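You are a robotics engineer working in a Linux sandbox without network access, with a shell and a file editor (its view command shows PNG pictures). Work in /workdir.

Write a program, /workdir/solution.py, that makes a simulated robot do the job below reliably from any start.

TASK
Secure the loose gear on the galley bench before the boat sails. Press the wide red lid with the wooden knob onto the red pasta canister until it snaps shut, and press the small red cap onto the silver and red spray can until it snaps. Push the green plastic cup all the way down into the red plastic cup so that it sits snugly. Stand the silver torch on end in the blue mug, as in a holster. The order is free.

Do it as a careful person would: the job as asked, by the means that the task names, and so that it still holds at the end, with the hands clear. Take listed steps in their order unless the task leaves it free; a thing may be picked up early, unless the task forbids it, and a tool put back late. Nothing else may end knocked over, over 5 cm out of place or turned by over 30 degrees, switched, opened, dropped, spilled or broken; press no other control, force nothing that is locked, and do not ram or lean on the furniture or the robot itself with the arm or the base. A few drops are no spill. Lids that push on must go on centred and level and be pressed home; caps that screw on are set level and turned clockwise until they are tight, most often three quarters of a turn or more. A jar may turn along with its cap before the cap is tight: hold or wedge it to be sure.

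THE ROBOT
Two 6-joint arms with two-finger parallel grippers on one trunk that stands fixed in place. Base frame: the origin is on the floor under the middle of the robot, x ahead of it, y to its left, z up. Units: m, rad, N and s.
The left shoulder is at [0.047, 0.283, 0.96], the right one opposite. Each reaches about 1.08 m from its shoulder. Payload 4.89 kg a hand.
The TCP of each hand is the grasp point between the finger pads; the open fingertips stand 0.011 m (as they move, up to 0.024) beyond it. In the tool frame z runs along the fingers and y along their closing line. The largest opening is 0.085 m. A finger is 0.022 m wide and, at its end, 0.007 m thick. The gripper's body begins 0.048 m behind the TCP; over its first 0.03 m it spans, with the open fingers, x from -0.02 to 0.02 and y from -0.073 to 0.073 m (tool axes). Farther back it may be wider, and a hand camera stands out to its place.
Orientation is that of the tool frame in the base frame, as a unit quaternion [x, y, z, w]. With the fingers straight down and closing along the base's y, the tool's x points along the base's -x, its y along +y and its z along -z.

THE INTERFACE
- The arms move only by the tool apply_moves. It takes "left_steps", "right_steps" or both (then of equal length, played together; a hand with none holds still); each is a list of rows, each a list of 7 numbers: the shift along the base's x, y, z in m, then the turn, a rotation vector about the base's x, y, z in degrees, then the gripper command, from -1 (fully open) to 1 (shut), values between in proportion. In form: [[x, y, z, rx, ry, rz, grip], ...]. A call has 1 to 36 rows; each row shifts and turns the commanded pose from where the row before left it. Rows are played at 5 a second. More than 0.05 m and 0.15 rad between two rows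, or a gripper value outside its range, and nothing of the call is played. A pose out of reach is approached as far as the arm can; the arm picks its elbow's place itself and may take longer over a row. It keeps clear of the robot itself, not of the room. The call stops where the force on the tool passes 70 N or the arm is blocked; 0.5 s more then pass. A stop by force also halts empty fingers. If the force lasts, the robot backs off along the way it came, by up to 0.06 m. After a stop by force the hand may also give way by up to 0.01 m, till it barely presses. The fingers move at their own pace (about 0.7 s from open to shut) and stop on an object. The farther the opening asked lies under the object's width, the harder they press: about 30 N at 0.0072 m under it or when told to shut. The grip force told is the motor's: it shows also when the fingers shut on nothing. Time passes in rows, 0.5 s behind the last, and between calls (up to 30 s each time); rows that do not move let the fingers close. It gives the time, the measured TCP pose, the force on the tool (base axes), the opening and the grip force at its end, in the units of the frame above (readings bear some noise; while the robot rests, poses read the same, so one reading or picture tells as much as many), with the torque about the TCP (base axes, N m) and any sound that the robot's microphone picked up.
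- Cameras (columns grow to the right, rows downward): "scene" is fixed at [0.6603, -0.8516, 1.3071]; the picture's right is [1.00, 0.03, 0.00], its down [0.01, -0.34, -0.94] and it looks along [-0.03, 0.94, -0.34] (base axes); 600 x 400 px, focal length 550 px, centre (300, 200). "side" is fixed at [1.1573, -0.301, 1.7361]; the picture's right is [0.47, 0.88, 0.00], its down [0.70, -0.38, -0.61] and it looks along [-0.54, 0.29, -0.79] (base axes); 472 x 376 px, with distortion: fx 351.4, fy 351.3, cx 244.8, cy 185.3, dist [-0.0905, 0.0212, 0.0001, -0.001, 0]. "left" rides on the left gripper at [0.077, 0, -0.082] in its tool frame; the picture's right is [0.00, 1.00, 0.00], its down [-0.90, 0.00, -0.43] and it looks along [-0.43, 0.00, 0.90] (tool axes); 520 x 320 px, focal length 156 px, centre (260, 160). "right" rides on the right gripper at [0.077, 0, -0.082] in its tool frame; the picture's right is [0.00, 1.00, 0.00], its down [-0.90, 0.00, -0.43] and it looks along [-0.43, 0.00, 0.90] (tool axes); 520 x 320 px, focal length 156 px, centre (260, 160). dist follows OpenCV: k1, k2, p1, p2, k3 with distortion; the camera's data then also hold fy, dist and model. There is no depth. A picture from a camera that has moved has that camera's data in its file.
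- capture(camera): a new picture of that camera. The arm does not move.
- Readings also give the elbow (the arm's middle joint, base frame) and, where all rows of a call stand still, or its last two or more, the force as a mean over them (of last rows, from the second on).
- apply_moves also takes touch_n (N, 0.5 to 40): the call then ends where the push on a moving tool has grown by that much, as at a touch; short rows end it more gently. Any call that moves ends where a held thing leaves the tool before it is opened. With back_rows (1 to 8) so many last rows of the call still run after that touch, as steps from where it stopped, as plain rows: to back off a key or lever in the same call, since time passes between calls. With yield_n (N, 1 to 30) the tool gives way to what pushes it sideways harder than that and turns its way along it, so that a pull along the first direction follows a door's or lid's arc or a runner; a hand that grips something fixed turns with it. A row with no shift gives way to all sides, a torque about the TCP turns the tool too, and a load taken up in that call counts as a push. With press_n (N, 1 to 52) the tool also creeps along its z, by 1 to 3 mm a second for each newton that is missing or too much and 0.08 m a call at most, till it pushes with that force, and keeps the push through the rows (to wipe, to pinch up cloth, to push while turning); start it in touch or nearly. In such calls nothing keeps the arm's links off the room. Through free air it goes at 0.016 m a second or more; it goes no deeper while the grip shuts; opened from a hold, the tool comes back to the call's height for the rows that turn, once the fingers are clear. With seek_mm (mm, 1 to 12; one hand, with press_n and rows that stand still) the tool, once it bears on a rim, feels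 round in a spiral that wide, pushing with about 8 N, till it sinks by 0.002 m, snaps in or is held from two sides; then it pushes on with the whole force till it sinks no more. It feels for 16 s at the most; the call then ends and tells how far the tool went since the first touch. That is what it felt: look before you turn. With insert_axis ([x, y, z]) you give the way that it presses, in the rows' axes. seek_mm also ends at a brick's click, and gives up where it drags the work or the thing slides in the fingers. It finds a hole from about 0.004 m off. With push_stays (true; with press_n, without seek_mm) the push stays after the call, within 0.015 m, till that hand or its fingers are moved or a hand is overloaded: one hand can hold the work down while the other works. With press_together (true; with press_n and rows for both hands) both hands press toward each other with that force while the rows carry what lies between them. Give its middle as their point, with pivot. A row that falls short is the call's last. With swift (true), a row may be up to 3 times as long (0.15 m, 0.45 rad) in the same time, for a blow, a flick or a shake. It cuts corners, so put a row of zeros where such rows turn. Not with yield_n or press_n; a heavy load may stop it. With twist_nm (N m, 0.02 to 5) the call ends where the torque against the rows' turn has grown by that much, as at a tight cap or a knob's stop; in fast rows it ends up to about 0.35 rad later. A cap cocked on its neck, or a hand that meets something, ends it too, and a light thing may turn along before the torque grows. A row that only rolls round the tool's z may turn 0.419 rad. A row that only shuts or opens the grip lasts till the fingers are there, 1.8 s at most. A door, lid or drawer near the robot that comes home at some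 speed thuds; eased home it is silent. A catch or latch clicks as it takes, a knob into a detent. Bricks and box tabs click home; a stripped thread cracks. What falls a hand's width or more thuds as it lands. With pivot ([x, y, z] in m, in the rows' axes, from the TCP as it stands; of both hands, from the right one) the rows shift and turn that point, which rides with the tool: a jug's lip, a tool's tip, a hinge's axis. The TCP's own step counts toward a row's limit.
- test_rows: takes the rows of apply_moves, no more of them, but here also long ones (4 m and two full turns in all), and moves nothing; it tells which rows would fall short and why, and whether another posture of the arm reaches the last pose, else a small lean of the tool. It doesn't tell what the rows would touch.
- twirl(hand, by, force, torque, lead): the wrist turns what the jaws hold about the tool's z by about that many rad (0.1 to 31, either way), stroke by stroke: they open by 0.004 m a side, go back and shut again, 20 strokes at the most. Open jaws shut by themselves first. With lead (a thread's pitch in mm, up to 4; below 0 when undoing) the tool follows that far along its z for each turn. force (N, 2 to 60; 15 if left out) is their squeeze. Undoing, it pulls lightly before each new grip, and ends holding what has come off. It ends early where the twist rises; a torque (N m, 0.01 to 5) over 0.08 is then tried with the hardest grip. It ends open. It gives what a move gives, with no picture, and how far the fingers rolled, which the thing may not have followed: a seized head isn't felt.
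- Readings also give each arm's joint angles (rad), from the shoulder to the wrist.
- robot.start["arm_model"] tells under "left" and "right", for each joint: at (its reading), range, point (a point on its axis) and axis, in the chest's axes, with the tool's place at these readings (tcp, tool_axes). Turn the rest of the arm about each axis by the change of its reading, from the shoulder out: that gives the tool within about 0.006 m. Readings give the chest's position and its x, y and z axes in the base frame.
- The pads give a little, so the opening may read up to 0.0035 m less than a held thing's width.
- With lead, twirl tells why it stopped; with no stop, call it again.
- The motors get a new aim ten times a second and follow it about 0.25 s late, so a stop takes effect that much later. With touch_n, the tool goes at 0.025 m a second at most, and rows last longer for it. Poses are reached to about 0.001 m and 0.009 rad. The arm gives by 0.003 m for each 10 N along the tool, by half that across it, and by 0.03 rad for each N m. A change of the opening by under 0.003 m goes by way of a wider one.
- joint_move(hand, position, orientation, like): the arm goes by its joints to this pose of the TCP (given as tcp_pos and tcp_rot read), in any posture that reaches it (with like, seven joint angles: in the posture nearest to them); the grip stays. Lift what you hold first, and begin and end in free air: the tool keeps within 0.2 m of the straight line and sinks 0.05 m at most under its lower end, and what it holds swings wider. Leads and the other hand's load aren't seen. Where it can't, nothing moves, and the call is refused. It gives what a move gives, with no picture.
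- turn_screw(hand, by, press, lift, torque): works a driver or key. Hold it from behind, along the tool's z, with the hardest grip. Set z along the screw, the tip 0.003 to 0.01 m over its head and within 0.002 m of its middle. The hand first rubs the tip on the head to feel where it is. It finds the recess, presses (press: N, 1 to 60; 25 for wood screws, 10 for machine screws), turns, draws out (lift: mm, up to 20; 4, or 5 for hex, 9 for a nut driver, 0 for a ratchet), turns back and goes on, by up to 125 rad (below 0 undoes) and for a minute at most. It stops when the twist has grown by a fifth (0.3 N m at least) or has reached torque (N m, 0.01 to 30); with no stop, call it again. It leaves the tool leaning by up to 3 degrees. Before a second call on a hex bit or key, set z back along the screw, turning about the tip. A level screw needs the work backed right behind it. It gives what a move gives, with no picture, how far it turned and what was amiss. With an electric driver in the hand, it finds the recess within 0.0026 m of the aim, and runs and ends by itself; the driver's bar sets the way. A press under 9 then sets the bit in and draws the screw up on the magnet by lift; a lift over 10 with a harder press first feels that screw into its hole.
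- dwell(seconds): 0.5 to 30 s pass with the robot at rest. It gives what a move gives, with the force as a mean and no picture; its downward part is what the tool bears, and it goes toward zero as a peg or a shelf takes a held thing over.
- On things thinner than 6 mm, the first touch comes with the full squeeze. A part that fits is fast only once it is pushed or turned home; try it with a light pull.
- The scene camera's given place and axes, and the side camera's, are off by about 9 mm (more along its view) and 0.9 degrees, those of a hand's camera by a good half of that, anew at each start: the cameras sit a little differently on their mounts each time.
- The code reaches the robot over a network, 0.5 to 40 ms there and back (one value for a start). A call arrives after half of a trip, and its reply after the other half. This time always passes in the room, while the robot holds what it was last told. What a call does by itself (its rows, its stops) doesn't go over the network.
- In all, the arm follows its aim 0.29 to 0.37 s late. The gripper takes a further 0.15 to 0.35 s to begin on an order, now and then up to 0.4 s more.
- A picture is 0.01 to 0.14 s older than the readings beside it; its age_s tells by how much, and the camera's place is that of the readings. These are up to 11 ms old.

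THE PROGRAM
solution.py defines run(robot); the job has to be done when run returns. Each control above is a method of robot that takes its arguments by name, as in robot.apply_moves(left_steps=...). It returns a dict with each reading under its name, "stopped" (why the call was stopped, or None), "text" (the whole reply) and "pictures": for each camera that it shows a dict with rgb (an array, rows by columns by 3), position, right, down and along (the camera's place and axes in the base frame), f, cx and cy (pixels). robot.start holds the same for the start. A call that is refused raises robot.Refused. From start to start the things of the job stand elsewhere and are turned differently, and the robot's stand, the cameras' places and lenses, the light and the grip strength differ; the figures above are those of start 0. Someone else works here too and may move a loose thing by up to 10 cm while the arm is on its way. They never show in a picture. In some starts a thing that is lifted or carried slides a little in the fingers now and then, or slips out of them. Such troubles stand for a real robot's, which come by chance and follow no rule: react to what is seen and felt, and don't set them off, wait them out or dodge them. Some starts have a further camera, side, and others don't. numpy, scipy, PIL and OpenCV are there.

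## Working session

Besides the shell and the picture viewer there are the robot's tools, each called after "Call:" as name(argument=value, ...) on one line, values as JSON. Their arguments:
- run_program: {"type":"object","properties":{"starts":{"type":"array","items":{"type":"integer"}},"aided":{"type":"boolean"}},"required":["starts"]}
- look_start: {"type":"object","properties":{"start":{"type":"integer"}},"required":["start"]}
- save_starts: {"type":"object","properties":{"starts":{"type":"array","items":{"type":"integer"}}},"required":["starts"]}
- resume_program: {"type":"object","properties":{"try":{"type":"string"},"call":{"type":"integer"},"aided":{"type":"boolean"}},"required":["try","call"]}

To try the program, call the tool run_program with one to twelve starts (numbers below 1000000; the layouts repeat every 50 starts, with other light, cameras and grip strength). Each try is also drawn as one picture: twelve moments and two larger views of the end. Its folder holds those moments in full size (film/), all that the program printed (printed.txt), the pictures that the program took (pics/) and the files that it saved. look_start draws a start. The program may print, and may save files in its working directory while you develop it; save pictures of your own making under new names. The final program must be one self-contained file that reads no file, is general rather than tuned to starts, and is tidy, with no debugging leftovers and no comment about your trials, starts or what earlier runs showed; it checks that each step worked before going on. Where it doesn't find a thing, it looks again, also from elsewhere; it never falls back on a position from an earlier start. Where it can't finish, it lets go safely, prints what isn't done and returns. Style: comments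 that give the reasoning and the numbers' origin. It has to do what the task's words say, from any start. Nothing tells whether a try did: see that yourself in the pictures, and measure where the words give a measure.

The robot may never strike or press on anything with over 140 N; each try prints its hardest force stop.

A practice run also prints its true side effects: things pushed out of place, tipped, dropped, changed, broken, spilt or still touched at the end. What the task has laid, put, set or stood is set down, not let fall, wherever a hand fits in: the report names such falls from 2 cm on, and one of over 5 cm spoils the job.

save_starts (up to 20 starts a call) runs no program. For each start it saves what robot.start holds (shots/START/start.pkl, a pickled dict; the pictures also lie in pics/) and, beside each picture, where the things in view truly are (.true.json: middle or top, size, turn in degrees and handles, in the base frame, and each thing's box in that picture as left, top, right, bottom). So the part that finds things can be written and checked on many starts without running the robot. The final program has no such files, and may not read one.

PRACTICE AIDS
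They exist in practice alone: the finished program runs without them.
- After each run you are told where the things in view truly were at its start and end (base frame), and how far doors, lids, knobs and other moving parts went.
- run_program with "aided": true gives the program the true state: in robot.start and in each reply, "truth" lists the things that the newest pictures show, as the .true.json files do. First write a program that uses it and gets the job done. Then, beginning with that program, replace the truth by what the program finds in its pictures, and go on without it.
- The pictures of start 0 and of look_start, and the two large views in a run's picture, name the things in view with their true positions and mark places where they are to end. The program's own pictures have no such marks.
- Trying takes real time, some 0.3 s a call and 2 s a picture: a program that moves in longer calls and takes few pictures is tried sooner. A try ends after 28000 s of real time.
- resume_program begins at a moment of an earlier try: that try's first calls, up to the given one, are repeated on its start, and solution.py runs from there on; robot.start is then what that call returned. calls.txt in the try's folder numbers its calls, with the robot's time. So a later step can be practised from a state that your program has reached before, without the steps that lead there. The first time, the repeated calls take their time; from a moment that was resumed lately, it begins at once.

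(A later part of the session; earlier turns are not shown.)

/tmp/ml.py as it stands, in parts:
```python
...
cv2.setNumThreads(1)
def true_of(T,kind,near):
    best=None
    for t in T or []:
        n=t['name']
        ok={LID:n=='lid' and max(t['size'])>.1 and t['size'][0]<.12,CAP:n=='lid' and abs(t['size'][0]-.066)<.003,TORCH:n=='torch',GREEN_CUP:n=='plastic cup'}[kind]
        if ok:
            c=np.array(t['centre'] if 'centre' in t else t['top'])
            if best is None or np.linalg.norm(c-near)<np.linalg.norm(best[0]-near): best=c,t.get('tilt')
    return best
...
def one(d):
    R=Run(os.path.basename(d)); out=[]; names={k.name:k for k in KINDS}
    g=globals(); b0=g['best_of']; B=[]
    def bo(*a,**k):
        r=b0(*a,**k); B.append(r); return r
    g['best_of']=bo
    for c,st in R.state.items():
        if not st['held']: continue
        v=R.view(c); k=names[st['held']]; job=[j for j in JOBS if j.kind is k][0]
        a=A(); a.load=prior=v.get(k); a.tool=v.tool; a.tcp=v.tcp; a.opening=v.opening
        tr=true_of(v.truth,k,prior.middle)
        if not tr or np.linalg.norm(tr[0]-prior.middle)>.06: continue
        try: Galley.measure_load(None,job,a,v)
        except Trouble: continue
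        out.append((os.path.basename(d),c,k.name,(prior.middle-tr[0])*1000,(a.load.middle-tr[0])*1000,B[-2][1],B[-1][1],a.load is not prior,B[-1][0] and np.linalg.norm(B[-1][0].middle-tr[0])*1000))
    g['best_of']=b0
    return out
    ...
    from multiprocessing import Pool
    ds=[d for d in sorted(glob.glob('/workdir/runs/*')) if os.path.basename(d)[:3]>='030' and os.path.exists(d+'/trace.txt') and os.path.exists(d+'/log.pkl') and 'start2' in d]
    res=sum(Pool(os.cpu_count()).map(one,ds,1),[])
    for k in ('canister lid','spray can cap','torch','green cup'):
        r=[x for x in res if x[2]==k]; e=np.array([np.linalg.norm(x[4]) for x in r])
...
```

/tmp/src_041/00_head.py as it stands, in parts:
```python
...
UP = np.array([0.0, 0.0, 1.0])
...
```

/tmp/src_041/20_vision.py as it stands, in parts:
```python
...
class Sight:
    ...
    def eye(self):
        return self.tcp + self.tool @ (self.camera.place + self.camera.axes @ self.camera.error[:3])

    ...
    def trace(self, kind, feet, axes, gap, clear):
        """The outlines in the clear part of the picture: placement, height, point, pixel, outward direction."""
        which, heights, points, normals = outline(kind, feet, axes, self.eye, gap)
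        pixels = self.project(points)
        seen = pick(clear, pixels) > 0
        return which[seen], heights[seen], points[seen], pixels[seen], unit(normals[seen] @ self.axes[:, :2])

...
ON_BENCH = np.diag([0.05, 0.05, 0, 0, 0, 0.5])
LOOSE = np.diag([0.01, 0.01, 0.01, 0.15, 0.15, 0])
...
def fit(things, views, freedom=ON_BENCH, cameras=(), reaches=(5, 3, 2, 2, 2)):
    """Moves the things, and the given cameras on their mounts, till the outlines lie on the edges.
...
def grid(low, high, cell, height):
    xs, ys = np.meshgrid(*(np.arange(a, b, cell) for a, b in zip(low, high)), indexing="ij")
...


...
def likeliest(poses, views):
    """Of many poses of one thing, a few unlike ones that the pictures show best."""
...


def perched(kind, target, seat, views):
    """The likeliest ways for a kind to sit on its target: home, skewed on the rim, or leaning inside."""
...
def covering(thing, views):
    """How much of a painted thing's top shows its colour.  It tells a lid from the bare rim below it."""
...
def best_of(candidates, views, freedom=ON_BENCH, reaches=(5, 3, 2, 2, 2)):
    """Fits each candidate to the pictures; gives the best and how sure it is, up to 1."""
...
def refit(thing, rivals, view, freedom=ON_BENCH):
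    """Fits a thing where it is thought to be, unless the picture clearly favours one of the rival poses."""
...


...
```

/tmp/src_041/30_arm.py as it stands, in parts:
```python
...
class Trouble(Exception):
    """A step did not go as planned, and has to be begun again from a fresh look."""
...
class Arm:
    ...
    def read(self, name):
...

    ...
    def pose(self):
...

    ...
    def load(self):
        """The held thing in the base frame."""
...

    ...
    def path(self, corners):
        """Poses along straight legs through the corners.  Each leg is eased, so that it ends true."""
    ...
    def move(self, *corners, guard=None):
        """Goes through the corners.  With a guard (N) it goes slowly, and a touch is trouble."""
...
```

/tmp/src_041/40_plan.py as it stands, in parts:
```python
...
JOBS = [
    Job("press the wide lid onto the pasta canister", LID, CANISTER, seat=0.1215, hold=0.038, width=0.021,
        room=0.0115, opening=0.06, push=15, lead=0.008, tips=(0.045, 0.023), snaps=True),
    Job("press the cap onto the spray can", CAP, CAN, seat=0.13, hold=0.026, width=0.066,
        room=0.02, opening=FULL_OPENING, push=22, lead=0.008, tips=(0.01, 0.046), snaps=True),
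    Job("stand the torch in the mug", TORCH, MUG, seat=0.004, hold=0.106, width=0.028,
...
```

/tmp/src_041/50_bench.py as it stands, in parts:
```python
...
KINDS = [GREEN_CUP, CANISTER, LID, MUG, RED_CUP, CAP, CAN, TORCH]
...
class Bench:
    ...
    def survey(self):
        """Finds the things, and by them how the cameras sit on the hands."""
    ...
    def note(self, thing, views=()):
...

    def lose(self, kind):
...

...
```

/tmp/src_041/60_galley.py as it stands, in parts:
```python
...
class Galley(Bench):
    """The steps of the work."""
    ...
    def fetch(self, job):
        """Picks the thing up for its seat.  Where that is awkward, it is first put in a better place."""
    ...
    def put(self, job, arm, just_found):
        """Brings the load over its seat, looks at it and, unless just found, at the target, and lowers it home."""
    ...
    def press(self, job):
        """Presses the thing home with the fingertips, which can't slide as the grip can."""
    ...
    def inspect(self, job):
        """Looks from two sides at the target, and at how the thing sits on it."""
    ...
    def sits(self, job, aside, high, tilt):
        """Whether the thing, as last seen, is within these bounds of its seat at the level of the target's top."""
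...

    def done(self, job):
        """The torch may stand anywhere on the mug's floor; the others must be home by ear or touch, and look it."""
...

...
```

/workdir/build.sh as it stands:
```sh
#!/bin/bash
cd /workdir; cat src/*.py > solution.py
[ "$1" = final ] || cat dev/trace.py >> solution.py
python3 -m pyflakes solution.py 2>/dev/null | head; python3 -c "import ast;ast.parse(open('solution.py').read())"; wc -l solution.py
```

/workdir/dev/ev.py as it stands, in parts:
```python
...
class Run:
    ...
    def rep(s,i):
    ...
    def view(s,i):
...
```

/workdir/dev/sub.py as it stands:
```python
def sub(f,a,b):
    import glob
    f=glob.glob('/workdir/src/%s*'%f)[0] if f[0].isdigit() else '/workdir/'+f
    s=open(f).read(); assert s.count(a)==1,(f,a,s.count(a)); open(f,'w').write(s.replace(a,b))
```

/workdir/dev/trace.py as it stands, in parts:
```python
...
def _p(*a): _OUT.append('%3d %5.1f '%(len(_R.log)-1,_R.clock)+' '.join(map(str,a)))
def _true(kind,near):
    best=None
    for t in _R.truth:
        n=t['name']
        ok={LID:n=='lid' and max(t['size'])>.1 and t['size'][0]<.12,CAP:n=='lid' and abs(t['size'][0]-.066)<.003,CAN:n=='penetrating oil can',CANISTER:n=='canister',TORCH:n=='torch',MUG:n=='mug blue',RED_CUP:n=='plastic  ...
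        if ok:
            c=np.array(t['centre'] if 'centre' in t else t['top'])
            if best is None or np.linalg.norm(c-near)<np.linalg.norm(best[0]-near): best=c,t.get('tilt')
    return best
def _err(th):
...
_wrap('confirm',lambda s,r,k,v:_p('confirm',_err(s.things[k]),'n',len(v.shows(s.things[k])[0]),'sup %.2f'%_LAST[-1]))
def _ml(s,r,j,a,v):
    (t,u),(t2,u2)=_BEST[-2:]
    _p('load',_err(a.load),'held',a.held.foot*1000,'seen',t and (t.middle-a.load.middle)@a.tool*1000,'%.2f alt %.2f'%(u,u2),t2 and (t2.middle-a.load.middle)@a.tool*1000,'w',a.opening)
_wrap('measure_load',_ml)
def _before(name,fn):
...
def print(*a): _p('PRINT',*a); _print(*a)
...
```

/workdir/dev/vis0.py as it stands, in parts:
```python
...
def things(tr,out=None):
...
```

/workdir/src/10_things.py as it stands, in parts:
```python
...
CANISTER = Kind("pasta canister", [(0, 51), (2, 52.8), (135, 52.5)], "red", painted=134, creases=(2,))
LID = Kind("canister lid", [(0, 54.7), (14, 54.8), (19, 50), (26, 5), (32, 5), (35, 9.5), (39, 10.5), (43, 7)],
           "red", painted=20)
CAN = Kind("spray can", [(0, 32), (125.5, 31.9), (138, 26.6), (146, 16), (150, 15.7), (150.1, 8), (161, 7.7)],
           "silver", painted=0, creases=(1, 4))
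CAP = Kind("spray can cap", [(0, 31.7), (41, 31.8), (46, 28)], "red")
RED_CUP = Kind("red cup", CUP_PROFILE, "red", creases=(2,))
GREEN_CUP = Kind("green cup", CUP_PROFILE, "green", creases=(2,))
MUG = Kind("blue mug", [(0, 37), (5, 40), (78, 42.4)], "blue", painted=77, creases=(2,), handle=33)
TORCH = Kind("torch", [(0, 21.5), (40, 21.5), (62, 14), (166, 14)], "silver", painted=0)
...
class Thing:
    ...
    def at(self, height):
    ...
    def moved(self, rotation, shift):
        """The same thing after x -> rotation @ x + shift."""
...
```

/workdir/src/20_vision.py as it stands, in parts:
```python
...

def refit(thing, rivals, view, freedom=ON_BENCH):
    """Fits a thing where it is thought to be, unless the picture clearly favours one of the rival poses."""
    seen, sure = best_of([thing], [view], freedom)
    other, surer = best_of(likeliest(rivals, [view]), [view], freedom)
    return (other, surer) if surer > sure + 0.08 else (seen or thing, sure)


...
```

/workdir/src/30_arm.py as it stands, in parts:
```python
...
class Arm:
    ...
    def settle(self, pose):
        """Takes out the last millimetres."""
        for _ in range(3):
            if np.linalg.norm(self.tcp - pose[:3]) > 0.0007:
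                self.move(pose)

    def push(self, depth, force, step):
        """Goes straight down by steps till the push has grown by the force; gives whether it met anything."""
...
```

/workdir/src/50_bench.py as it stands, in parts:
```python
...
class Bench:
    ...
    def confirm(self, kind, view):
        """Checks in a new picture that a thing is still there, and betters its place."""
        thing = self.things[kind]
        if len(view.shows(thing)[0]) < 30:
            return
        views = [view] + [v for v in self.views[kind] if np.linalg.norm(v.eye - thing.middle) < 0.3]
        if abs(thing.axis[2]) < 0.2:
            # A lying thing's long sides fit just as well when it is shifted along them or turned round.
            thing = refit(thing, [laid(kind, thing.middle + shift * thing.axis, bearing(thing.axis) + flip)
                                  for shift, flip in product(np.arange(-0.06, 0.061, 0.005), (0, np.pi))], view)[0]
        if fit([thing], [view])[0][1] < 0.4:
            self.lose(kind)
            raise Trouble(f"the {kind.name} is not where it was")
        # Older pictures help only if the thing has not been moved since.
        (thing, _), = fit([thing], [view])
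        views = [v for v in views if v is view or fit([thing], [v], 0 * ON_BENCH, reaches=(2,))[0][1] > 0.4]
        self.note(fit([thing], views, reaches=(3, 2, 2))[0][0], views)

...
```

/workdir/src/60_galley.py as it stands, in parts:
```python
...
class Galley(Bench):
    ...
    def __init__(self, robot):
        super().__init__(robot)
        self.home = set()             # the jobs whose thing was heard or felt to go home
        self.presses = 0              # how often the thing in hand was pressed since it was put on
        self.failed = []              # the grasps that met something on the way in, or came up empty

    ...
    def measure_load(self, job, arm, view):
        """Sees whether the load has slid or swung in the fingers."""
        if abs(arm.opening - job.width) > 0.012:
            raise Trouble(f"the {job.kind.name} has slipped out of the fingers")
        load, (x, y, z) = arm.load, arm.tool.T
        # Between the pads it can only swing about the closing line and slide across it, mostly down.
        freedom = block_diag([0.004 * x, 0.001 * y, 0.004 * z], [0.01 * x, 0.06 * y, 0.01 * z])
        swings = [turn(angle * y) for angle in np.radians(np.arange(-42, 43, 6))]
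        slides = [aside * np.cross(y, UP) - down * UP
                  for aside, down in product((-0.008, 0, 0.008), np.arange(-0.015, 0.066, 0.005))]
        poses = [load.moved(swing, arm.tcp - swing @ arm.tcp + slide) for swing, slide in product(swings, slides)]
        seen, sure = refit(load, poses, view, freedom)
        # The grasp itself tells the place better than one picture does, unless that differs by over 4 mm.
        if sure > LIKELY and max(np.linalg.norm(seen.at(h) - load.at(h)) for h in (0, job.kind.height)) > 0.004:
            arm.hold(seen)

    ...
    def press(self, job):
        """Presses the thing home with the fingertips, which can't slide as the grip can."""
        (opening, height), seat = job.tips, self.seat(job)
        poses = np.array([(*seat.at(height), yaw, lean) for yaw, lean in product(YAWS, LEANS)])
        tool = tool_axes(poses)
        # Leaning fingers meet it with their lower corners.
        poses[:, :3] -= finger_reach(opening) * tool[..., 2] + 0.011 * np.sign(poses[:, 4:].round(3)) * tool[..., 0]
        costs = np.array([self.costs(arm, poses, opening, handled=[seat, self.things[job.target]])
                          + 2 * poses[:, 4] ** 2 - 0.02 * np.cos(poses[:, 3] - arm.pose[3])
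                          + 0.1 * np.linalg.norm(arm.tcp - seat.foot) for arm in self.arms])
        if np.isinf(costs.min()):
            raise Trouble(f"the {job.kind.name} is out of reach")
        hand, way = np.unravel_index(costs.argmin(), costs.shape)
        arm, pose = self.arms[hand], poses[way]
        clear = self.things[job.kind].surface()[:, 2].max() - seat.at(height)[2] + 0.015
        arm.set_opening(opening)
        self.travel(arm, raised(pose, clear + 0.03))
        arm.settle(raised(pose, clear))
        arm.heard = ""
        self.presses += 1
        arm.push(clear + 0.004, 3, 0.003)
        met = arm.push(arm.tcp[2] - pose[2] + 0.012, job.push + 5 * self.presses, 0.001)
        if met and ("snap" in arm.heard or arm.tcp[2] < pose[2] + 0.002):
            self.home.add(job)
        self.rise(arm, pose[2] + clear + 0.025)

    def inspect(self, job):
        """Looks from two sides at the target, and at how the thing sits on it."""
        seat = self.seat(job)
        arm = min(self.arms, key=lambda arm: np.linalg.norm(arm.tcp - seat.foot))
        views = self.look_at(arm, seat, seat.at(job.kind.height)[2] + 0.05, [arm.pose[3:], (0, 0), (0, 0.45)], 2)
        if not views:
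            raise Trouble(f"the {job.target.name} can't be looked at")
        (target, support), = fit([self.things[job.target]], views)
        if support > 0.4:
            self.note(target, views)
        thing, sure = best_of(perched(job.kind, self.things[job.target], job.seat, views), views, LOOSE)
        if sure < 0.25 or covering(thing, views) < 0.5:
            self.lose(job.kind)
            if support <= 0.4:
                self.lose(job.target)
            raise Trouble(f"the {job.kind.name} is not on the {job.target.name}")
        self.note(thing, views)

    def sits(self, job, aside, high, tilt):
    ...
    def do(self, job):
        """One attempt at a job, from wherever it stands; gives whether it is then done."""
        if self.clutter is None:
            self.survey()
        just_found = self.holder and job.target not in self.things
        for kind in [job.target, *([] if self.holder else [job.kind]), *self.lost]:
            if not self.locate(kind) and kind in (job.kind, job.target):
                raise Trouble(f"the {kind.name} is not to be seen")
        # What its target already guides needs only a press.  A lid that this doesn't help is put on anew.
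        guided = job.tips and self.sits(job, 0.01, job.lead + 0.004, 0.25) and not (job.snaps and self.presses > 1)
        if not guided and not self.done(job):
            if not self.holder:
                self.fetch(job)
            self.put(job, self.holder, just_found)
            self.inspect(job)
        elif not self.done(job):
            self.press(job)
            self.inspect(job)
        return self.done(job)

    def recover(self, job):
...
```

```bash
cd /workdir && sed -i "s/res=sum(Pool(os.cpu_count()).map(one,ds,1),\[\])/res=sum(Pool(os.cpu_count()).map(one,ds,1),[]); pickle.dump(res,open('\/tmp\/ml.pkl','wb'))/" /tmp/ml.py && python3 /tmp/ml.py >/dev/null; python3 - <<'E'
import pickle,numpy as np
np.set_printoptions(precision=1,suppress=True)
for x in pickle.load(open('/tmp/ml.pkl','rb')):
    if x[2]=='green cup' and not (x[0].endswith('214') and x[1]>163) and (x[5]<.52 or x[7] or x[6]>x[5]+.02): print(x[0],x[1],x[3],x[4],'%.2f %.2f'%x[5:7],x[7],x[8] and round(x[8],1))
E
```

```text
033_start207 201 [-1.1 -0.3 -0.4] [-3.4  1.7  1. ] 0.39 0.39 True 2.6
033_start207 203 [-2.4  1.4 -0.9] [-2.4  1.4 -0.9] 0.33 0.31 False 6.0
033_start207 208 [-2.4  0.7 -0.1] [-2.4  0.7 -0.1] 0.34 0.32 False 5.0
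033_start207 210 [-1.7  1.4 -0.6] [-1.7  1.4 -0.6] 0.34 0.31 False 6.1
033_start207 212 [ 1.4 -2.  -0.7] [ 1.4 -2.  -0.7] 0.44 0.44 False 1.9
033_start207 214 [ 2.1  1.5 -0.8] [ 2.1  1.5 -0.8] 0.44 0.44 False 1.5
033_start207 216 [-1.1 -2.  -0.7] [-1.1 -2.  -0.7] 0.42 0.42 False 2.6
033_start207 218 [-2.4  1.  -1. ] [-2.4  1.  -1. ] 0.34 0.32 False 4.9
033_start207 223 [ 1.1 -1.9 -0.9] [-2.5 -1.7  1.6] 0.46 0.46 True 3.5
033_start207 225 [ 1.7  1.2 -0.6] [-0.9 -1.6  2.7] 0.44 0.44 True 3.2
033_start207 227 [-1.  -1.8 -1.1] [-1.  -1.8 -1.1] 0.42 0.42 False 1.6
033_start207 229 [-2.1  0.6 -1.1] [-2.1  0.6 -1.1] 0.28 0.29 False 4.8
033_start207 234 [ 1.6 -2.1 -0.9] [ 1.6 -2.1 -0.9] 0.43 0.48 False 1.6
033_start207 236 [ 1.8  0.7 -1. ] [ 0.6 -3.8  2.4] 0.47 0.39 True 1.3
033_start207 238 [-1.2 -1.7 -0.2] [-1.2 -1.7 -0.2] 0.39 0.40 False 1.2
033_start207 240 [-2.2  0.7 -0.6] [-2.2  0.7 -0.6] 0.23 0.28 False 4.5
033_start207 245 [ 0.8 -1.4 -0.2] [-2.7 -2.   2.2] 0.42 0.47 True 2.3
033_start207 247 [ 2.4  0.6 -0.4] [ 0.4 -5.   4.1] 0.46 0.43 True 1.5
033_start207 249 [-1.5 -1.9 -0.3] [-2.3  2.   3.2] 0.43 0.43 True 1.5
033_start207 251 [-2.   1.1 -0.7] [-2.   1.1 -0.7] 0.23 0.28 False 12.6
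033_start207 256 [ 0.6 -1.9 -0.1] [-1.8 -1.   0.5] 0.40 0.55 True 2.1
033_start207 258 [ 1.4  0.4 -0.8] [-1.3 -5.2  3.9] 0.40 0.44 True 2.1
033_start207 260 [-1.5 -0.9 -0.2] [-2.2  3.9  4.9] 0.38 0.46 True 1.9
033_start207 262 [-1.8  1.2 -0.8] [-1.8  1.2 -0.8] 0.21 0.24 False 14.9
033_start207 267 [ 0.8 -2.  -0.5] [-1.4 -1.1  0.9] 0.38 0.68 True 2.0
033_start207 269 [ 1.5  0.5 -1. ] [-1.  -1.3  0.5] 0.30 0.60 True 1.7
033_start207 271 [-1.5 -1.3 -0.3] [-1.3  0.3  0.9] 0.34 0.60 True 1.6
033_start207 273 [-1.2  1.2  0.1] [-1.2  1.2  0.1] 0.20 0.26 False 3.8
033_start207 278 [-1.  -2.  -0.2] [-1.2  0.   0.7] 0.31 0.59 True 1.4
033_start209 180 [-0.5  0.6 -1.8] [-1.7  1.   1.1] 0.55 0.55 True 2.2
041_start214 134 [ 1.8 -0.   0.3] [ 1.8 -0.   0.3] 0.47 0.48 False 19.9
041_start214 136 [ 0.9 -1.2  1.1] [ 0.9 -1.2  1.1] 0.52 0.52 False 1.7
041_start214 162 [-1.5  1.1  1. ] [-1.5  1.1  1. ] 0.41 0.41 False 3.0
041_start219 108 [ -0.8  -0.2 -11.1] [-2.  -0.8  0.7] 0.39 0.59 True 2.3
```

```bash
cd /workdir && python3 - <<'E'
exec(open('/workdir/dev/sub.py').read())
sub('20','''    """Fits a thing where it is thought to be, unless the picture clearly favours one of the rival poses."""
    seen, sure = best_of([thing], [view], freedom)
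''','''    """Fits a thing where it is thought to be, unless it fits ill there and clearly better in a rival pose."""
    (seen, support), = fit([thing], [view], freedom)
    if support > 0.9:
        return seen, support
    seen, sure = best_of([thing], [view], freedom)
''')
sub('60','''        (target, support), = fit([self.things[job.target]], views)
        if support > 0.4:
            self.note(target, views)
        thing, sure = best_of(perched(job.kind, self.things[job.target], job.seat, views), views, LOOSE)
        if sure < 0.25 or covering(thing, views) < 0.5:
            self.lose(job.kind)
            if support <= 0.4:
                self.lose(job.target)
            raise Trouble(f"the {job.kind.name} is not on the {job.target.name}")
        self.note(thing, views)
''','''        # The press may have shifted the pair.
        target = self.things[job.target]
        shifts = grid((-0.03, -0.03), (0.031, 0.031), 0.005, 0).reshape(-1, 3)
        target, sure = refit(target, [target.moved(np.eye(3), shift) for shift in shifts], views)
        if sure < 0.25:
            self.lose(job.kind)
            self.lose(job.target)
            raise Trouble(f"the {job.target.name} is not where it was")
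        self.note(target, views)
        thing, sure = best_of(perched(job.kind, target, job.seat, views), views, LOOSE)
        if sure < 0.25 or covering(thing, views) < 0.5:
            self.lose(job.kind)
            raise Trouble(f"the {job.kind.name} is not on the {job.target.name}")
        self.note(thing, views)
''')
sub('20','def refit(thing, rivals, view, freedom=ON_BENCH):','def refit(thing, rivals, views, freedom=ON_BENCH):')
sub('20','''    (seen, support), = fit([thing], [view], freedom)
''','''    (seen, support), = fit([thing], views, freedom)
''')
sub('20','''    seen, sure = best_of([thing], [view], freedom)
    other, surer = best_of(likeliest(rivals, [view]), [view], freedom)
''','''    seen, sure = best_of([thing], views, freedom)
    other, surer = best_of(likeliest(rivals, views), views, freedom)
''')
sub('60','refit(load, poses, view, freedom)','refit(load, poses, [view], freedom)')
sub('50','(0, np.pi))], view)[0]','(0, np.pi))], [view])[0]')
sub('30','''                self.move(pose)

    def push''','''                self.move(pose, guard=4)

    def push''')
E
cat > /tmp/insp.py <<'E'
exec(open('/tmp/ml.py').read().split('def one')[0])
import re
def one(d):
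    R=Run(os.path.basename(d)); out=[]
    for l in open(d+'/trace.txt'):
        m=re.match(r'\s*(\d+) \S+\s+inspect (canister lid|spray can cap|torch|green cup) at',re.sub(r'^\s*(\d+)\s+',r'\1 ',l))
        if not m: continue
        c=int(m.group(1)); job=[j for j in JOBS if j.kind.name==m.group(2)][0]
        cs=[c]+[k for k in (c-2,c-3) if k in R.state][:1]
        views=[R.view(k) for k in cs]; target=views[-1].get(job.target)
        for off in ([0,0,0],[.012,.012,0],[-.02,.005,0]):
            t0=target.moved(np.eye(3),np.array(off)); 
            for v in views: v.things=[t for t in v.things if t.kind not in (job.kind,job.target)]+[t0,Thing(job.kind,t0.at(job.seat),UP)]
            shifts = grid((-0.03, -0.03), (0.031, 0.031), 0.005, 0).reshape(-1, 3)
            t,sure=refit(t0,[t0.moved(np.eye(3),s) for s in shifts],views)
            th,s2=best_of(perched(job.kind,t,job.seat,views),views,LOOSE)
            rim=job.target.height-job.seat
            out.append((os.path.basename(d),c,job.kind.name,off[0],sure,s2,((t.foot-target.foot)*1000)[:2],th and (th.at(rim)-t.at(job.seat+rim))*1000))
    return out
from multiprocessing import Pool
ds=[d for d in sorted(glob.glob('/workdir/runs/*')) if os.path.basename(d)[:3] in('032','033','041')]
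res=sum(Pool(2).map(one,ds,1),[])
for k in ('canister lid','spray can cap','torch','green cup'):
  for o in (0,.012,-.02):
    r=[x for x in res if x[2]==k and x[3]==o]
    print(k,o,len(r),np.percentile([x[4] for x in r],[0,10,50]),np.percentile([x[5] for x in r],[0,10,50]))
    for x in r:
        if np.linalg.norm(x[6])>4 or x[7] is None or np.linalg.norm(x[7][:2])>(5 if k!='torch' else 15) or x[7][2]>4: print('    ',x[0],x[1],'%.2f %.2f'%x[4:6],x[6].round(1),x[7] is not None and x[7].round(1))
E
time python3 /tmp/insp.py
```

```text
canister lid 0 19 [0.9134 0.936  0.9846] [0.6439 0.7356 0.7566]
canister lid 0.012 19 [0.3521 0.3598 0.3926] [0.6439 0.7328 0.7524]
canister lid -0.02 19 [0.392  0.422  0.4613] [0.649  0.7433 0.7605]
     032_start202 48 0.48 0.79 [ 5. -1.] [-5.5  0.7  2.4]
     032_start203 45 0.48 0.75 [4.3 1. ] [-4.7  0.4  1.9]
     032_start205 52 0.46 0.77 [4.8 0.3] [-5.1 -0.2  1.5]
     032_start206 48 0.46 0.77 [4.7 0.2] [-5.5  0.1  2.1]
     033_start207 47 0.43 0.75 [ 5.1 -0.1] [-5.7  0.4  2.2]
     033_start208 51 0.47 0.78 [ 5.  -0.3] [-5.   0.7  1.7]
     033_start209 49 0.48 0.76 [ 3.9 -0.9] [-5.2  0.6  2.3]
     033_start210 49 0.42 0.79 [ 5.3 -0.2] [-5.1 -0.1  2.1]
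     033_start211 47 0.44 0.76 [4.8 0.4] [-5.1 -0.1  2.6]
     033_start212 46 0.42 0.76 [ 5.1 -0.1] [-5.6  0.   1.8]
     041_start214 51 0.46 0.77 [ 4.7 -0.6] [-5.1  0.4  2.6]
     041_start215 46 0.44 0.78 [ 4.6 -0.4] [-5.4 -0.1  2. ]
     041_start219 45 0.48 0.74 [ 4.5 -0.1] [-5.3 -0.2  2.2]
spray can cap 0 20 [0.4287 0.4859 0.7518] [0.7113 0.7853 0.8267]
spray can cap 0.012 20 [0.445  0.4938 0.5431] [0.7395 0.791  0.8221]
spray can cap -0.02 20 [0.4121 0.4463 0.5292] [0.7085 0.7962 0.8335]
torch 0 19 [0.5283 0.5426 0.9032] [0.4049 0.4751 0.5147]
torch 0.012 19 [0.5026 0.5124 0.5475] [0.4063 0.4337 0.512 ]
     032_start202 100 0.52 0.54 [3.2 2.6] [-4.2 -3.5 -1.8]
     033_start208 113 0.59 0.51 [4.3 0.3] [-5.4  0.  -1.1]
     041_start213 100 0.50 0.50 [ 4.4 -0.2] [-11.4  -1.1   0.9]
     041_start216 105 0.58 0.50 [4.1 0.6] [-5.6  0.6 -0.9]
torch -0.02 19 [0.4206 0.4843 0.5279] [0.4103 0.4743 0.516 ]
     041_start214 120 0.42 0.54 [-3.1  4.3] [ 1.3 -4.7 -1. ]
     041_start216 105 0.57 0.50 [4.4 0.5] [-6.   0.7 -0.9]
green cup 0 21 [0.1766 0.4377 0.5561] [0.1683 0.5548 0.6089]
     033_start200 214 0.40 0.61 [-0.8 -0.3] [-2. -1. 17.]
     033_start200 229 0.58 0.52 [-3.7 12.1] [-1.5 -1.1  2.6]
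     033_start207 187 0.48 0.55 [-6.7  6.7] [ 0.1 -1.7  0.8]
     033_start212 147 0.18 0.17 [  8.8 -10.9] [18.3 -1.   0.8]
     041_start214 148 0.47 0.61 [13.7 11.2] [-2.1 -0.3  2. ]
green cup 0.012 21 [0.0632 0.407  0.4884] [0.1637 0.5218 0.5653]
     033_start200 214 0.41 0.57 [-0.8 -0.3] [-1.7 -1.  16.9]
     033_start200 229 0.55 0.52 [-3.7 12.1] [-1.8 -1.3  2.6]
     033_start207 187 0.41 0.54 [-4.8  6.4] [-2.  -1.2  1. ]
     033_start212 147 0.06 0.16 [11.7 15. ] [ 9.7 -7.8 -6.7]
     041_start214 148 0.50 0.62 [12.4 11. ] [-0.8 -0.2  2. ]
green cup -0.02 21 [0.35   0.3929 0.5042] [0.4651 0.5573 0.5992]
     033_start200 214 0.39 0.61 [-0.2 -0.2] [-2.5 -1.1 17. ]
     033_start200 229 0.59 0.55 [-3.2 11.5] [-1.7 -0.6  2.6]
     033_start207 187 0.48 0.60 [-6.5  6.1] [-0.6 -0.9  1. ]
     033_start212 147 0.35 0.47 [-41.6  -0.4] [-1.3 -0.9  1.5]
     041_start214 148 0.50 0.61 [13.3 11.2] [-1.7 -0.4  2. ]
real	2m5.754s
user	3m59.609s
sys	0m0.463s
```

```bash
cd /workdir && python3 - <<'E'
exec(open('/workdir/dev/sub.py').read())
sub('60','''        # What its target already guides needs only a press.  A lid that this doesn't help is put on anew.
        guided = job.tips and self.sits(job, 0.01, job.lead + 0.004, 0.25) and not (job.snaps and self.presses > 1)
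        if not guided and not self.done(job):
            if not self.holder:
                self.fetch(job)
            self.put(job, self.holder, just_found)
            self.inspect(job)
        elif not self.done(job):
            self.press(job)
            self.inspect(job)
        return self.done(job)
''','''        if self.done(job):
            return True
        # What its target already guides needs only a press; lifting it might take the target along.
        # But a lid that two presses don't bring home is put on anew.
        guided = self.sits(job, 0.01, job.lead + 0.004, 0.25) or self.sits(job, 0.03, job.lead / 2, 0.25)
        if job.tips and guided and not (job.snaps and self.presses > 1):
            self.press(job)
        else:
            if not self.holder:
                self.fetch(job)
            self.put(job, self.holder, just_found)
        self.inspect(job)
        return self.done(job)
''')
sub('60','''        (opening, height), seat = job.tips, self.seat(job)
        poses''','''        opening, height = job.tips
        seat = Thing(job.kind, np.append(self.things[job.kind].at(height)[:2], self.seat(job).foot[2]), UP)
        poses''')
sub('60','''        self.presses = 0              # how often the thing in hand was pressed since it was put on''','''        self.presses = 0              # how often the present job's thing was pressed since it was put on''')
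E
python3 - <<'E'
import re
s=open('/workdir/dev/trace.py').read()
s=s.replace('''def _ml(s,r,j,a,v):
    (t,u),(t2,u2)=_BEST[-2:]
    _p('load',_err(a.load),'held',a.held.foot*1000,'seen',t and (t.middle-a.load.middle)@a.tool*1000,'%.2f alt %.2f'%(u,u2),t2 and (t2.middle-a.load.middle)@a.tool*1000,'w',a.opening)
''','''_refit=refit; _RF=[None]
def refit(*a,**k):
    import sys
    n=len(_BEST); r=_refit(*a,**k); _RF[0]=(r,' '.join('%.2f'%b[1] for b in _BEST[n:]))
    if sys._getframe(1).f_code.co_name=='inspect': _p('  target',_err(r[0]),'%.2f'%r[1],_RF[0][1])
    return r
def _ml(s,r,j,a,v):
    (t,u),alt=_RF[0]
    _p('load',_err(a.load),'held',a.held.foot*1000,'seen',t and (t.middle-a.load.middle)@a.tool*1000,'%.2f [%s]'%(u,alt),'w',a.opening)
''')
open('/workdir/dev/trace.py','w').write(s)
E
sed -i "s/out.append((os.path.basename(d),c,k.name,(prior.middle-tr\[0\])\*1000,(a.load.middle-tr\[0\])\*1000,B\[-2\]\[1\],B\[-1\]\[1\],a.load is not prior,B\[-1\]\[0\] and np.linalg.norm(B\[-1\]\[0\].middle-tr\[0\])\*1000))/B[:]=B or [(None,1),(None,0)]; out.append((os.path.basename(d),c,k.name,(prior.middle-tr[0])*1000,(a.load.middle-tr[0])*1000,B[-2][1],B[-1][1],a.load is not prior,B[-1][0] and np.linalg.norm(B[-1][0].middle-tr[0])*1000)); B.clear()/" /tmp/ml.py; python3 /tmp/ml.py | grep -v 'start214 [12][0-9][0-9] ' | cut -c1-140; ./build.sh
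```

```text
canister lid 78 err pct [0.9093 1.448  2.1102] sure [0.6414 0.6913 1.    ] false rival lead []
    033_start210 33 [1.  0.1 8. ] [0.5 0.  1.9] 1.00 0.00 True
spray can cap 54 err pct [0.8899 1.3905 2.011 ] sure [0.5781 1.     1.    ] false rival lead []
torch 63 err pct [3.9495 6.3976 8.7992] sure [0.5039 0.534  0.6358] false rival lead [-0.129  -0.0122  0.0055  0.0147]
    032_start201 90 [-3.2  1.1 -3.5] [-3.1 -0.  -5.6] 0.60 0.68 True
    032_start202 89 [-0.8  1.1  4.5] [-3.   0.1  5.6] 0.55 0.59 True
    033_start207 143 [-0.6  2.6 -2.9] [-2.1  2.1 -6.5] 0.55 0.56 True
    033_start207 145 [-3.7  6.   2.7] [-3.7  6.   2.7] 0.53 0.56 False
    033_start207 147 [-3.3  6.3  3.3] [-1.7 -0.9  4. ] 0.53 0.62 True
    033_start208 94 [-3.2 -1.  -3.5] [-2.5 -2.4 -5. ] 0.57 0.60 True
    033_start208 97 [2.4 4.5 3. ] [3.3 5.6 2.7] 0.54 0.54 True
    033_start208 99 [2.9 6.  2.4] [6.6 8.5 1.5] 0.50 0.53 True
    033_start210 93 [1.8 0.2 2. ] [ 5.3 -2.9  1.6] 1.00 0.00 True
    041_start216 89 [ 2.8 -0.8  3.3] [ 6.2 -1.1  1.9] 0.65 0.69 True
    041_start216 91 [ 6.4 -0.9  2.5] [ 6.4 -0.9  2.5] 0.62 0.62 False
green cup 118 err pct [1.6319 3.0285 6.7743] sure [0.2002 0.2926 1.    ] false rival lead [0.0364 0.0556]
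    033_start207 247 [ 2.4  0.6 -0.4] [ 0.4 -5.   4.1] 0.46 0.43 True
    033_start207 258 [ 1.4  0.4 -0.8] [-1.3 -5.2  3.9] 0.40 0.44 True
    033_start207 260 [-1.5 -0.9 -0.2] [-2.2  3.9  4.9] 0.38 0.46 True
    041_start219 108 [ -0.8  -0.2 -11.1] [-2.  -0.8  0.7] 0.39 0.59 True
1480 solution.py
```

```bash
cd /workdir && cat > /tmp/sv.py <<'E'
exec(open('/tmp/ml.py').read().split('def true_of')[0])
NM={CAN:'penetrating oil can',CANISTER:'canister',TORCH:'torch',MUG:'mug blue',RED_CUP:'plastic cup',GREEN_CUP:'plastic cup',LID:'lid',CAP:'lid'}
class Rb: pass
def one(d):
    R=Run(os.path.basename(d)); rb=Rb(); rb.start=R.rep(0); b=Galley(rb)
    R.cams={a.hand:a.camera for a in b.arms}
    import re
    end=[int(l.split()[0]) for l in open(d+'/trace.txt') if ' cams ' in l][0]
    views=[R.view(c) for c in sorted(R.state) if c<=end]
    for v in views: v.things=[]
    b.look_all_round=lambda:views
    g=globals(); b0=g['best_of']; B=[]
    def bo(*a,**k):
        r=b0(*a,**k); B.append(r); return r
    g['best_of']=bo
    b.survey(); g['best_of']=b0
    T=[t for v in views for t in v.truth or []]; out=[]
    for k in KINDS:
        t=b.things.get(k)
        if not t: out.append((k.name,99,0,0)); continue
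        e=min(np.linalg.norm((np.array(x.get('centre') or x['top'])-t.middle)[:2]) for x in T if x['name']==NM[k])
        sc=[(r[1],np.linalg.norm(r[0].middle-t.middle)) for r in B if r[0] and r[0].kind is k]
        out.append((k.name,e*1000,max(s for s,dd in sc if dd<.02),max([s for s,dd in sc if dd>.02]+[0])))
    return os.path.basename(d),out
from multiprocessing import Pool
ds=[d for d in sorted(glob.glob('/workdir/runs/*')) if os.path.basename(d)[:3] in sys.argv[1:]]
res=Pool(2).map(one,ds,1)
for i,k in enumerate(KINDS):
    a=np.array([r[1][i][1:] for r in res]); print(k.name,'err max %.1f'%a[:,0].max(),'true min',np.sort(a[:,1])[:3],'false max',np.sort(a[:,2])[-3:],'margin %.2f'%(a[:,1]-a[:,2]).min(),res[(a[:,1]-a[:,2]).argmin()][0])
E
time python3 /tmp/sv.py 032 033 041
```

```text
green cup err max 2.3 true min [0.6954 0.701  0.7052] false max [0.1503 0.1529 0.1577] margin 0.55 033_start210
pasta canister err max 1.2 true min [0.7028 0.7246 0.7288] false max [0.3545 0.3583 0.3631] margin 0.34 041_start218
canister lid err max 1.9 true min [0.8669 0.8676 0.8682] false max [0.2495 0.272  0.2837] margin 0.60 041_start213
blue mug err max 1.9 true min [0.4809 0.5282 0.5303] false max [0.268  0.3196 0.3271] margin 0.25 041_start213
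red cup err max 1.4 true min [0.6904 0.6985 0.6989] false max [0.3301 0.3326 0.3379] margin 0.38 032_start203
spray can cap err max 1.8 true min [0.7766 0.7798 0.7819] false max [0.299  0.3071 0.3948] margin 0.45 033_start209
spray can err max 2.2 true min [0.5647 0.5889 0.6004] false max [0.4529 0.4646 0.5008] margin 0.16 041_start216
torch err max 16.7 true min [0.5672 0.5935 0.5971] false max [0.3927 0.3928 0.3996] margin 0.20 033_start209
real	3m48.549s
user	7m28.629s
sys	0m1.527s
```

Call:
run_program(starts=[220,221,222,223,225,226,227], aided=true)

```text
start 220: the program ran to its end; ended at 287 s after 124 calls; force stops 0; side effects: none; picture: runs/042_start220/film.png
truly, at the start (base frame, m): canister middle [0.786, -0.149, 0.927], turned -96.0 degrees; penetrating oil can middle [0.567, 0.484, 0.941], turned 82.0 degrees; plastic cup middle [0.773, 0.029, 0.91], turned 8.0 degrees; spare beaker top [0.913, -0.16, 0.864], turned 55.0 degrees; torch middle [0.638, 0.214, 0.882], turned 148.0 degrees; mug blue top [0.593, -0.151, 0.864], turned -136.0 degrees; enamel mug middle [0.582, -0.161, 0.9], turned -136.0 degrees; lid middle [0.64, -0.31, 0.882], turned -90.0 degrees; lid middle [0.66, 0.43, 0.883], turned -90.0 degrees
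truly, at the end (base frame, m): canister middle [0.785, -0.149, 0.927], turned -96.0 degrees; penetrating oil can middle [0.566, 0.484, 0.941], turned 82.0 degrees; plastic cup middle [0.912, -0.161, 0.954], turned 48.0 degrees; spare beaker top [0.912, -0.161, 0.864], turned 54.0 degrees; torch middle [0.586, -0.145, 0.946], turned -41.0 degrees; mug blue top [0.593, -0.151, 0.864], turned -136.0 degrees; lid middle [0.785, -0.149, 1.003], turned -79.0 degrees; plastic cup middle [0.912, -0.161, 0.91], turned 54.0 degrees; cereal bowl middle [0.95, -0.01, 0.894], turned -90.0 degrees; lid middle [1.19, -0.085, 1.07], turned -90.0 degrees; funnel middle [1.065, -0.18, 0.922], turned -90.0 degrees; flask cup middle [1.19, -0.18, 1.092], turned -90.0 degrees; teaspoon middle [1.045, 0.0, 0.867], turned -85.0 degrees; lid middle [0.566, 0.484, 1.013], turned -80.0 degrees; spray bottle trigger middle [1.167, -0.256, 1.085], turned to -0.0 degrees (shut 0.0, open 20.0); vacuum flask middle [1.19, -0.18, 0.986], turned -90.0 degrees
truly, parts that move: top drawer unit drawer slides from 0 (shut) to 475 (open) mm: 0 at the start, 0 to 0 on the way, 0 at the end; kitchen scale tare button slides from 0 (shut) to 2 (open) mm: -0 at the start, -0 to -0 on the way, -0 at the end; spray bottle trigger turns from 0 (shut) to 20 (open) degrees: -0 at the start, -0 to -0 on the way, -0 at the end

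start 221: the program ran to its end; ended at 378 s after 165 calls; force stops 0; side effects: none; picture: runs/042_start221/film.png
truly, at the start (base frame, m): canister middle [0.701, -0.178, 0.927], turned 85.0 degrees; penetrating oil can middle [0.522, 0.31, 0.941], turned 0.0 degrees; plastic cup middle [0.863, 0.104, 0.911], turned 58.0 degrees; spare beaker top [0.706, -0.054, 0.864], turned 79.0 degrees; torch middle [0.494, 0.156, 0.882], turned -108.0 degrees; mug blue top [0.57, -0.179, 0.864], turned -78.0 degrees; enamel mug middle [0.573, -0.194, 0.9], turned -78.0 degrees; lid middle [0.61, 0.38, 0.883], turned -90.0 degrees; lid middle [0.59, -0.36, 0.882], turned -90.0 degrees
truly, at the end (base frame, m): canister middle [0.701, -0.178, 0.927], turned 85.0 degrees; penetrating oil can middle [0.52, 0.303, 0.941], turned 0.0 degrees; plastic cup middle [0.705, -0.053, 0.954], turned 24.0 degrees; spare beaker top [0.706, -0.053, 0.864], turned 77.0 degrees; torch middle [0.568, -0.178, 0.946], turned -51.0 degrees; mug blue top [0.57, -0.179, 0.864], turned -78.0 degrees; lid middle [0.701, -0.178, 1.003], turned -70.0 degrees; plastic cup middle [0.706, -0.053, 0.91], turned 77.0 degrees; cereal bowl middle [0.9, -0.06, 0.894], turned -90.0 degrees; enamel mug middle [0.573, -0.194, 0.9], turned -78.0 degrees; teaspoon middle [0.995, -0.05, 0.867], turned -85.0 degrees; funnel middle [1.015, -0.23, 0.922], turned -90.0 degrees; lid middle [1.14, -0.135, 1.07], turned -90.0 degrees; flask cup middle [1.14, -0.23, 1.092], turned -90.0 degrees; spray bottle trigger middle [1.117, -0.306, 1.085], turned to -0.0 degrees (shut 0.0, open 20.0); kitchen scale middle [0.84, -0.445, 0.869], turned -90.0 degrees
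truly, parts that move: top drawer unit drawer slides from 0 (shut) to 475 (open) mm: 0 at the start, 0 to 0 on the way, 0 at the end; spray bottle trigger turns from 0 (shut) to 20 (open) degrees: -0 at the start, -0 to -0 on the way, -0 at the end; kitchen scale tare button slides from 0 (shut) to 2 (open) mm: -0 at the start, -0 to -0 on the way, -0 at the end
Beginning again: the left arm was stopped: stopped in row 5 (left hand): the held thing left the tool; the commanded pose is now the measured one.

start 222: the program ran to its end; ended at 748 s after 301 calls; force stops 0; side effects: spare beaker tipped; spare beaker was pushed out of place; picture: runs/042_start222/film.png
truly, at the start (base frame, m): canister middle [0.778, -0.293, 0.927], turned 26.0 degrees; penetrating oil can middle [0.505, 0.248, 0.941], turned 33.0 degrees; plastic cup middle [0.84, 0.209, 0.911], turned -51.0 degrees; spare beaker top [0.73, -0.13, 0.864], turned 49.0 degrees; torch middle [0.536, -0.026, 0.882], turned 40.0 degrees; mug blue top [0.498, -0.24, 0.864], turned -106.0 degrees; lid middle [0.61, 0.33, 0.883], turned -90.0 degrees; enamel mug middle [0.494, -0.255, 0.9], turned -106.0 degrees; dish cloth middle [0.84, 0.181, 0.862]; plastic cup middle [0.73, -0.13, 0.91], turned 49.0 degrees; dish brush middle [0.735, 0.47, 0.88], turned -88.0 degrees
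truly, at the end (base frame, m): canister middle [0.777, -0.293, 0.927], turned 26.0 degrees; penetrating oil can middle [0.506, 0.249, 0.941], turned 33.0 degrees; plastic cup middle [0.777, -0.088, 0.895], turned 10.0 degrees; spare beaker top [0.753, 0.007, 0.889], turned 33.0 degrees; torch middle [0.496, -0.239, 0.946], turned -62.0 degrees; mug blue top [0.498, -0.24, 0.864], turned -106.0 degrees; lid middle [0.777, -0.293, 1.003], turned -80.0 degrees; enamel mug middle [0.494, -0.255, 0.9], turned -106.0 degrees; dish cloth middle [0.786, -0.035, 0.919]; plastic cup middle [0.764, -0.038, 0.892], turned 33.0 degrees; cereal bowl middle [0.9, -0.11, 0.894], turned -90.0 degrees; lid middle [0.506, 0.249, 1.013], turned -100.0 degrees
truly, parts that move: top drawer unit drawer slides from 0 (shut) to 475 (open) mm: 0 at the start, 0 to 0 on the way, 0 at the end; spray bottle trigger turns from 0 (shut) to 20 (open) degrees: -0 at the start, -0 to -0 on the way, -0 at the end; kitchen scale tare button slides from 0 (shut) to 2 (open) mm: -0 at the start, -0 to -0 on the way, -0 at the end
Beginning again: the red cup is not where it was.
Beginning again: the red cup is not to be seen.
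Beginning again: the red cup is not to be seen.
Beginning again: the red cup is not to be seen.
Beginning again: the red cup is not to be seen.
Beginning again: the red cup is not to be seen.
Beginning again: the red cup is not to be seen.
Not done: push the green cup into the red cup.

start 223: the program ran to its end; ended at 316 s after 136 calls; force stops 0; side effects: none; picture: runs/042_start223/film.png
truly, at the start (base frame, m): canister middle [0.835, -0.166, 0.927], turned 0.0 degrees; penetrating oil can middle [0.546, 0.267, 0.941], turned -73.0 degrees; plastic cup middle [0.813, 0.142, 0.911], turned -154.0 degrees; spare beaker top [0.76, -0.01, 0.864], turned -154.0 degrees; torch middle [0.601, 0.048, 0.882], turned -114.0 degrees; mug blue top [0.574, -0.116, 0.864], turned 170.0 degrees; enamel mug middle [0.559, -0.113, 0.9], turned 170.0 degrees; lid middle [0.64, -0.31, 0.882], turned -90.0 degrees; plastic cup middle [0.76, -0.01, 0.91], turned -154.0 degrees; lid middle [0.66, 0.43, 0.883], turned -90.0 degrees
truly, at the end (base frame, m): canister middle [0.835, -0.166, 0.927], turned 0.0 degrees; penetrating oil can middle [0.547, 0.268, 0.941], turned -74.0 degrees; plastic cup middle [0.76, -0.009, 0.955], turned -164.0 degrees; spare beaker top [0.76, -0.009, 0.864], turned -155.0 degrees; torch middle [0.571, -0.117, 0.946], turned 59.0 degrees; mug blue top [0.574, -0.116, 0.864], turned 170.0 degrees; plastic cup middle [0.76, -0.009, 0.91], turned -155.0 degrees; lid middle [0.835, -0.166, 1.003], turned 180.0 degrees; cereal bowl middle [0.95, -0.01, 0.894], turned -90.0 degrees; lid middle [0.547, 0.268, 1.013], turned -111.0 degrees; dish cloth middle [0.89, 0.281, 0.862]; enamel mug middle [0.559, -0.113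, 0.9], turned 170.0 degrees; teaspoon middle [1.045, 0.0, 0.867], turned -85.0 degrees; funnel middle [1.065, -0.18, 0.922], turned -90.0 degrees; lid middle [1.19, -0.085, 1.07], turned -90.0 degrees
truly, parts that move: top drawer unit drawer slides from 0 (shut) to 475 (open) mm: 0 at the start, 0 to 0 on the way, 0 at the end; spray bottle trigger turns from 0 (shut) to 20 (open) degrees: -0 at the start, -0 to -0 on the way, -0 at the end; kitchen scale tare button slides from 0 (shut) to 2 (open) mm: -0 at the start, -0 to -0 on the way, -0 at the end

start 225: the program ran to its end; ended at 297 s after 133 calls; force stops 0; side effects: none; picture: runs/042_start225/film.png
truly, at the start (base frame, m): canister middle [0.835, -0.164, 0.927], turned 164.0 degrees; penetrating oil can middle [0.57, 0.294, 0.941], turned 162.0 degrees; plastic cup middle [0.788, 0.293, 0.911], turned -14.0 degrees; spare beaker top [0.776, -0.009, 0.864], turned 170.0 degrees; torch middle [0.606, 0.161, 0.882], turned -32.0 degrees; mug blue top [0.562, -0.141, 0.864], turned 180.0 degrees; lid middle [0.66, 0.43, 0.883], turned -90.0 degrees; dish brush middle [0.785, 0.57, 0.88], turned -88.0 degrees
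truly, at the end (base frame, m): canister middle [0.836, -0.164, 0.927], turned 164.0 degrees; penetrating oil can middle [0.57, 0.294, 0.941], turned 162.0 degrees; plastic cup middle [0.776, -0.008, 0.954], turned -35.0 degrees; spare beaker top [0.776, -0.008, 0.864], turned 171.0 degrees; torch middle [0.562, -0.139, 0.946], turned 145.0 degrees; mug blue top [0.562, -0.141, 0.864], turned 180.0 degrees; plastic cup middle [0.776, -0.008, 0.91], turned 171.0 degrees; lid middle [0.836, -0.164, 1.003], turned 180.0 degrees; cereal bowl middle [0.95, -0.01, 0.894], turned -90.0 degrees; dish cloth middle [0.89, 0.281, 0.862]; teaspoon middle [1.045, 0.0, 0.867], turned -85.0 degrees; lid middle [0.57, 0.294, 1.013], turned -101.0 degrees; enamel mug middle [0.547, -0.141, 0.9], turned 180.0 degrees; lid middle [1.19, -0.085, 1.07], turned -90.0 degrees; funnel middle [1.065, -0.18, 0.922], turned -90.0 degrees; water bottle middle [1.19, -0.085, 0.966], turned -90.0 degrees
truly, parts that move: top drawer unit drawer slides from 0 (shut) to 475 (open) mm: 0 at the start, 0 to 0 on the way, 0 at the end; spray bottle trigger turns from 0 (shut) to 20 (open) degrees: -0 at the start, -0 to -0 on the way, -0 at the end; kitchen scale tare button slides from 0 (shut) to 2 (open) mm: -0 at the start, -0 to -0 on the way, -0 at the end

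start 226: the program ran to its end; ended at 329 s after 138 calls; force stops 0; side effects: none; picture: runs/042_start226/film.png
truly, at the start (base frame, m): canister middle [0.783, -0.194, 0.927], turned 178.0 degrees; penetrating oil can middle [0.606, 0.153, 0.941], turned 88.0 degrees; plastic cup middle [0.772, 0.202, 0.911], turned 166.0 degrees; spare beaker top [0.761, -0.041, 0.864], turned -10.0 degrees; torch middle [0.551, -0.122, 0.882], turned -129.0 degrees; mug blue top [0.621, -0.271, 0.864], turned 3.0 degrees; lid middle [0.66, 0.33, 0.883], turned -90.0 degrees; enamel mug middle [0.636, -0.27, 0.9], turned 3.0 degrees; plastic cup middle [0.761, -0.041, 0.91], turned -10.0 degrees
truly, at the end (base frame, m): canister middle [0.782, -0.195, 0.927], turned 178.0 degrees; penetrating oil can middle [0.606, 0.153, 0.941], turned 88.0 degrees; plastic cup middle [0.761, -0.041, 0.956], turned 159.0 degrees; spare beaker top [0.761, -0.041, 0.864], turned -8.0 degrees; torch middle [0.619, -0.267, 0.946], turned -83.0 degrees; mug blue top [0.621, -0.271, 0.864], turned 3.0 degrees; plastic cup middle [0.761, -0.041, 0.91], turned -8.0 degrees; lid middle [0.782, -0.195, 1.003], turned -67.0 degrees; lid middle [0.606, 0.153, 1.013], turned -119.0 degrees; cereal bowl middle [0.95, -0.11, 0.894], turned -90.0 degrees; dish cloth middle [0.89, 0.181, 0.862]; teaspoon middle [1.045, -0.1, 0.867], turned -85.0 degrees; enamel mug middle [0.636, -0.27, 0.9], turned 3.0 degrees; lid middle [1.19, -0.185, 1.07], turned -90.0 degrees
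truly, parts that move: top drawer unit drawer slides from 0 (shut) to 475 (open) mm: 0 at the start, 0 to 0 on the way, 0 at the end; spray bottle trigger turns from 0 (shut) to 20 (open) degrees: -0 at the start, -0 to -0 on the way, -0 at the end; kitchen scale tare button slides from 0 (shut) to 2 (open) mm: -0 at the start, -0 to -0 on the way, -0 at the end
Beginning again: the torch is not where it was.

start 227: the program ran to its end; ended at 332 s after 145 calls; force stops 0; side effects: none; picture: runs/042_start227/film.png
truly, at the start (base frame, m): canister middle [0.918, -0.174, 0.927], turned -56.0 degrees; penetrating oil can middle [0.58, 0.287, 0.941], turned 103.0 degrees; plastic cup middle [0.886, 0.191, 0.911], turned 86.0 degrees; spare beaker top [0.805, 0.024, 0.864], turned 113.0 degrees; torch middle [0.561, 0.136, 0.882], turned 29.0 degrees; mug blue top [0.69, -0.051, 0.864], turned 95.0 degrees; lid middle [0.66, 0.43, 0.883], turned -90.0 degrees
truly, at the end (base frame, m): canister middle [0.918, -0.174, 0.927], turned -56.0 degrees; penetrating oil can middle [0.58, 0.287, 0.941], turned 103.0 degrees; plastic cup middle [0.804, 0.024, 0.954], turned 86.0 degrees; spare beaker top [0.804, 0.024, 0.864], turned 113.0 degrees; torch middle [0.69, -0.054, 0.946], turned 133.0 degrees; mug blue top [0.69, -0.051, 0.864], turned 95.0 degrees; plastic cup middle [0.804, 0.024, 0.91], turned 113.0 degrees; cereal bowl middle [0.95, -0.01, 0.894], turned -90.0 degrees; lid middle [0.918, -0.174, 1.003], turned -81.0 degrees; enamel mug middle [0.689, -0.036, 0.9], turned 95.0 degrees; dish cloth middle [0.89, 0.281, 0.862]; teaspoon middle [1.045, 0.0, 0.867], turned -85.0 degrees; lid middle [0.58, 0.287, 1.013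], turned -101.0 degrees; lid middle [1.19, -0.085, 1.07], turned -90.0 degrees; funnel middle [1.065, -0.18, 0.922], turned -90.0 degrees; water bottle middle [1.19, -0.085, 0.966], turned -90.0 degrees
truly, parts that move: top drawer unit drawer slides from 0 (shut) to 475 (open) mm: 0 at the start, 0 to 0 on the way, 0 at the end; spray bottle trigger turns from 0 (shut) to 20 (open) degrees: -0 at the start, -0 to -0 on the way, -0 at the end; kitchen scale tare button slides from 0 (shut) to 2 (open) mm: -0 at the start, -0 to -0 on the way, -0 at the end; pan locker door turns from 0 (shut) to 108 (open) degrees: 0 at the start, 0 to 0 on the way, 0 at the end
Beginning again: the torch is not where it was.
```

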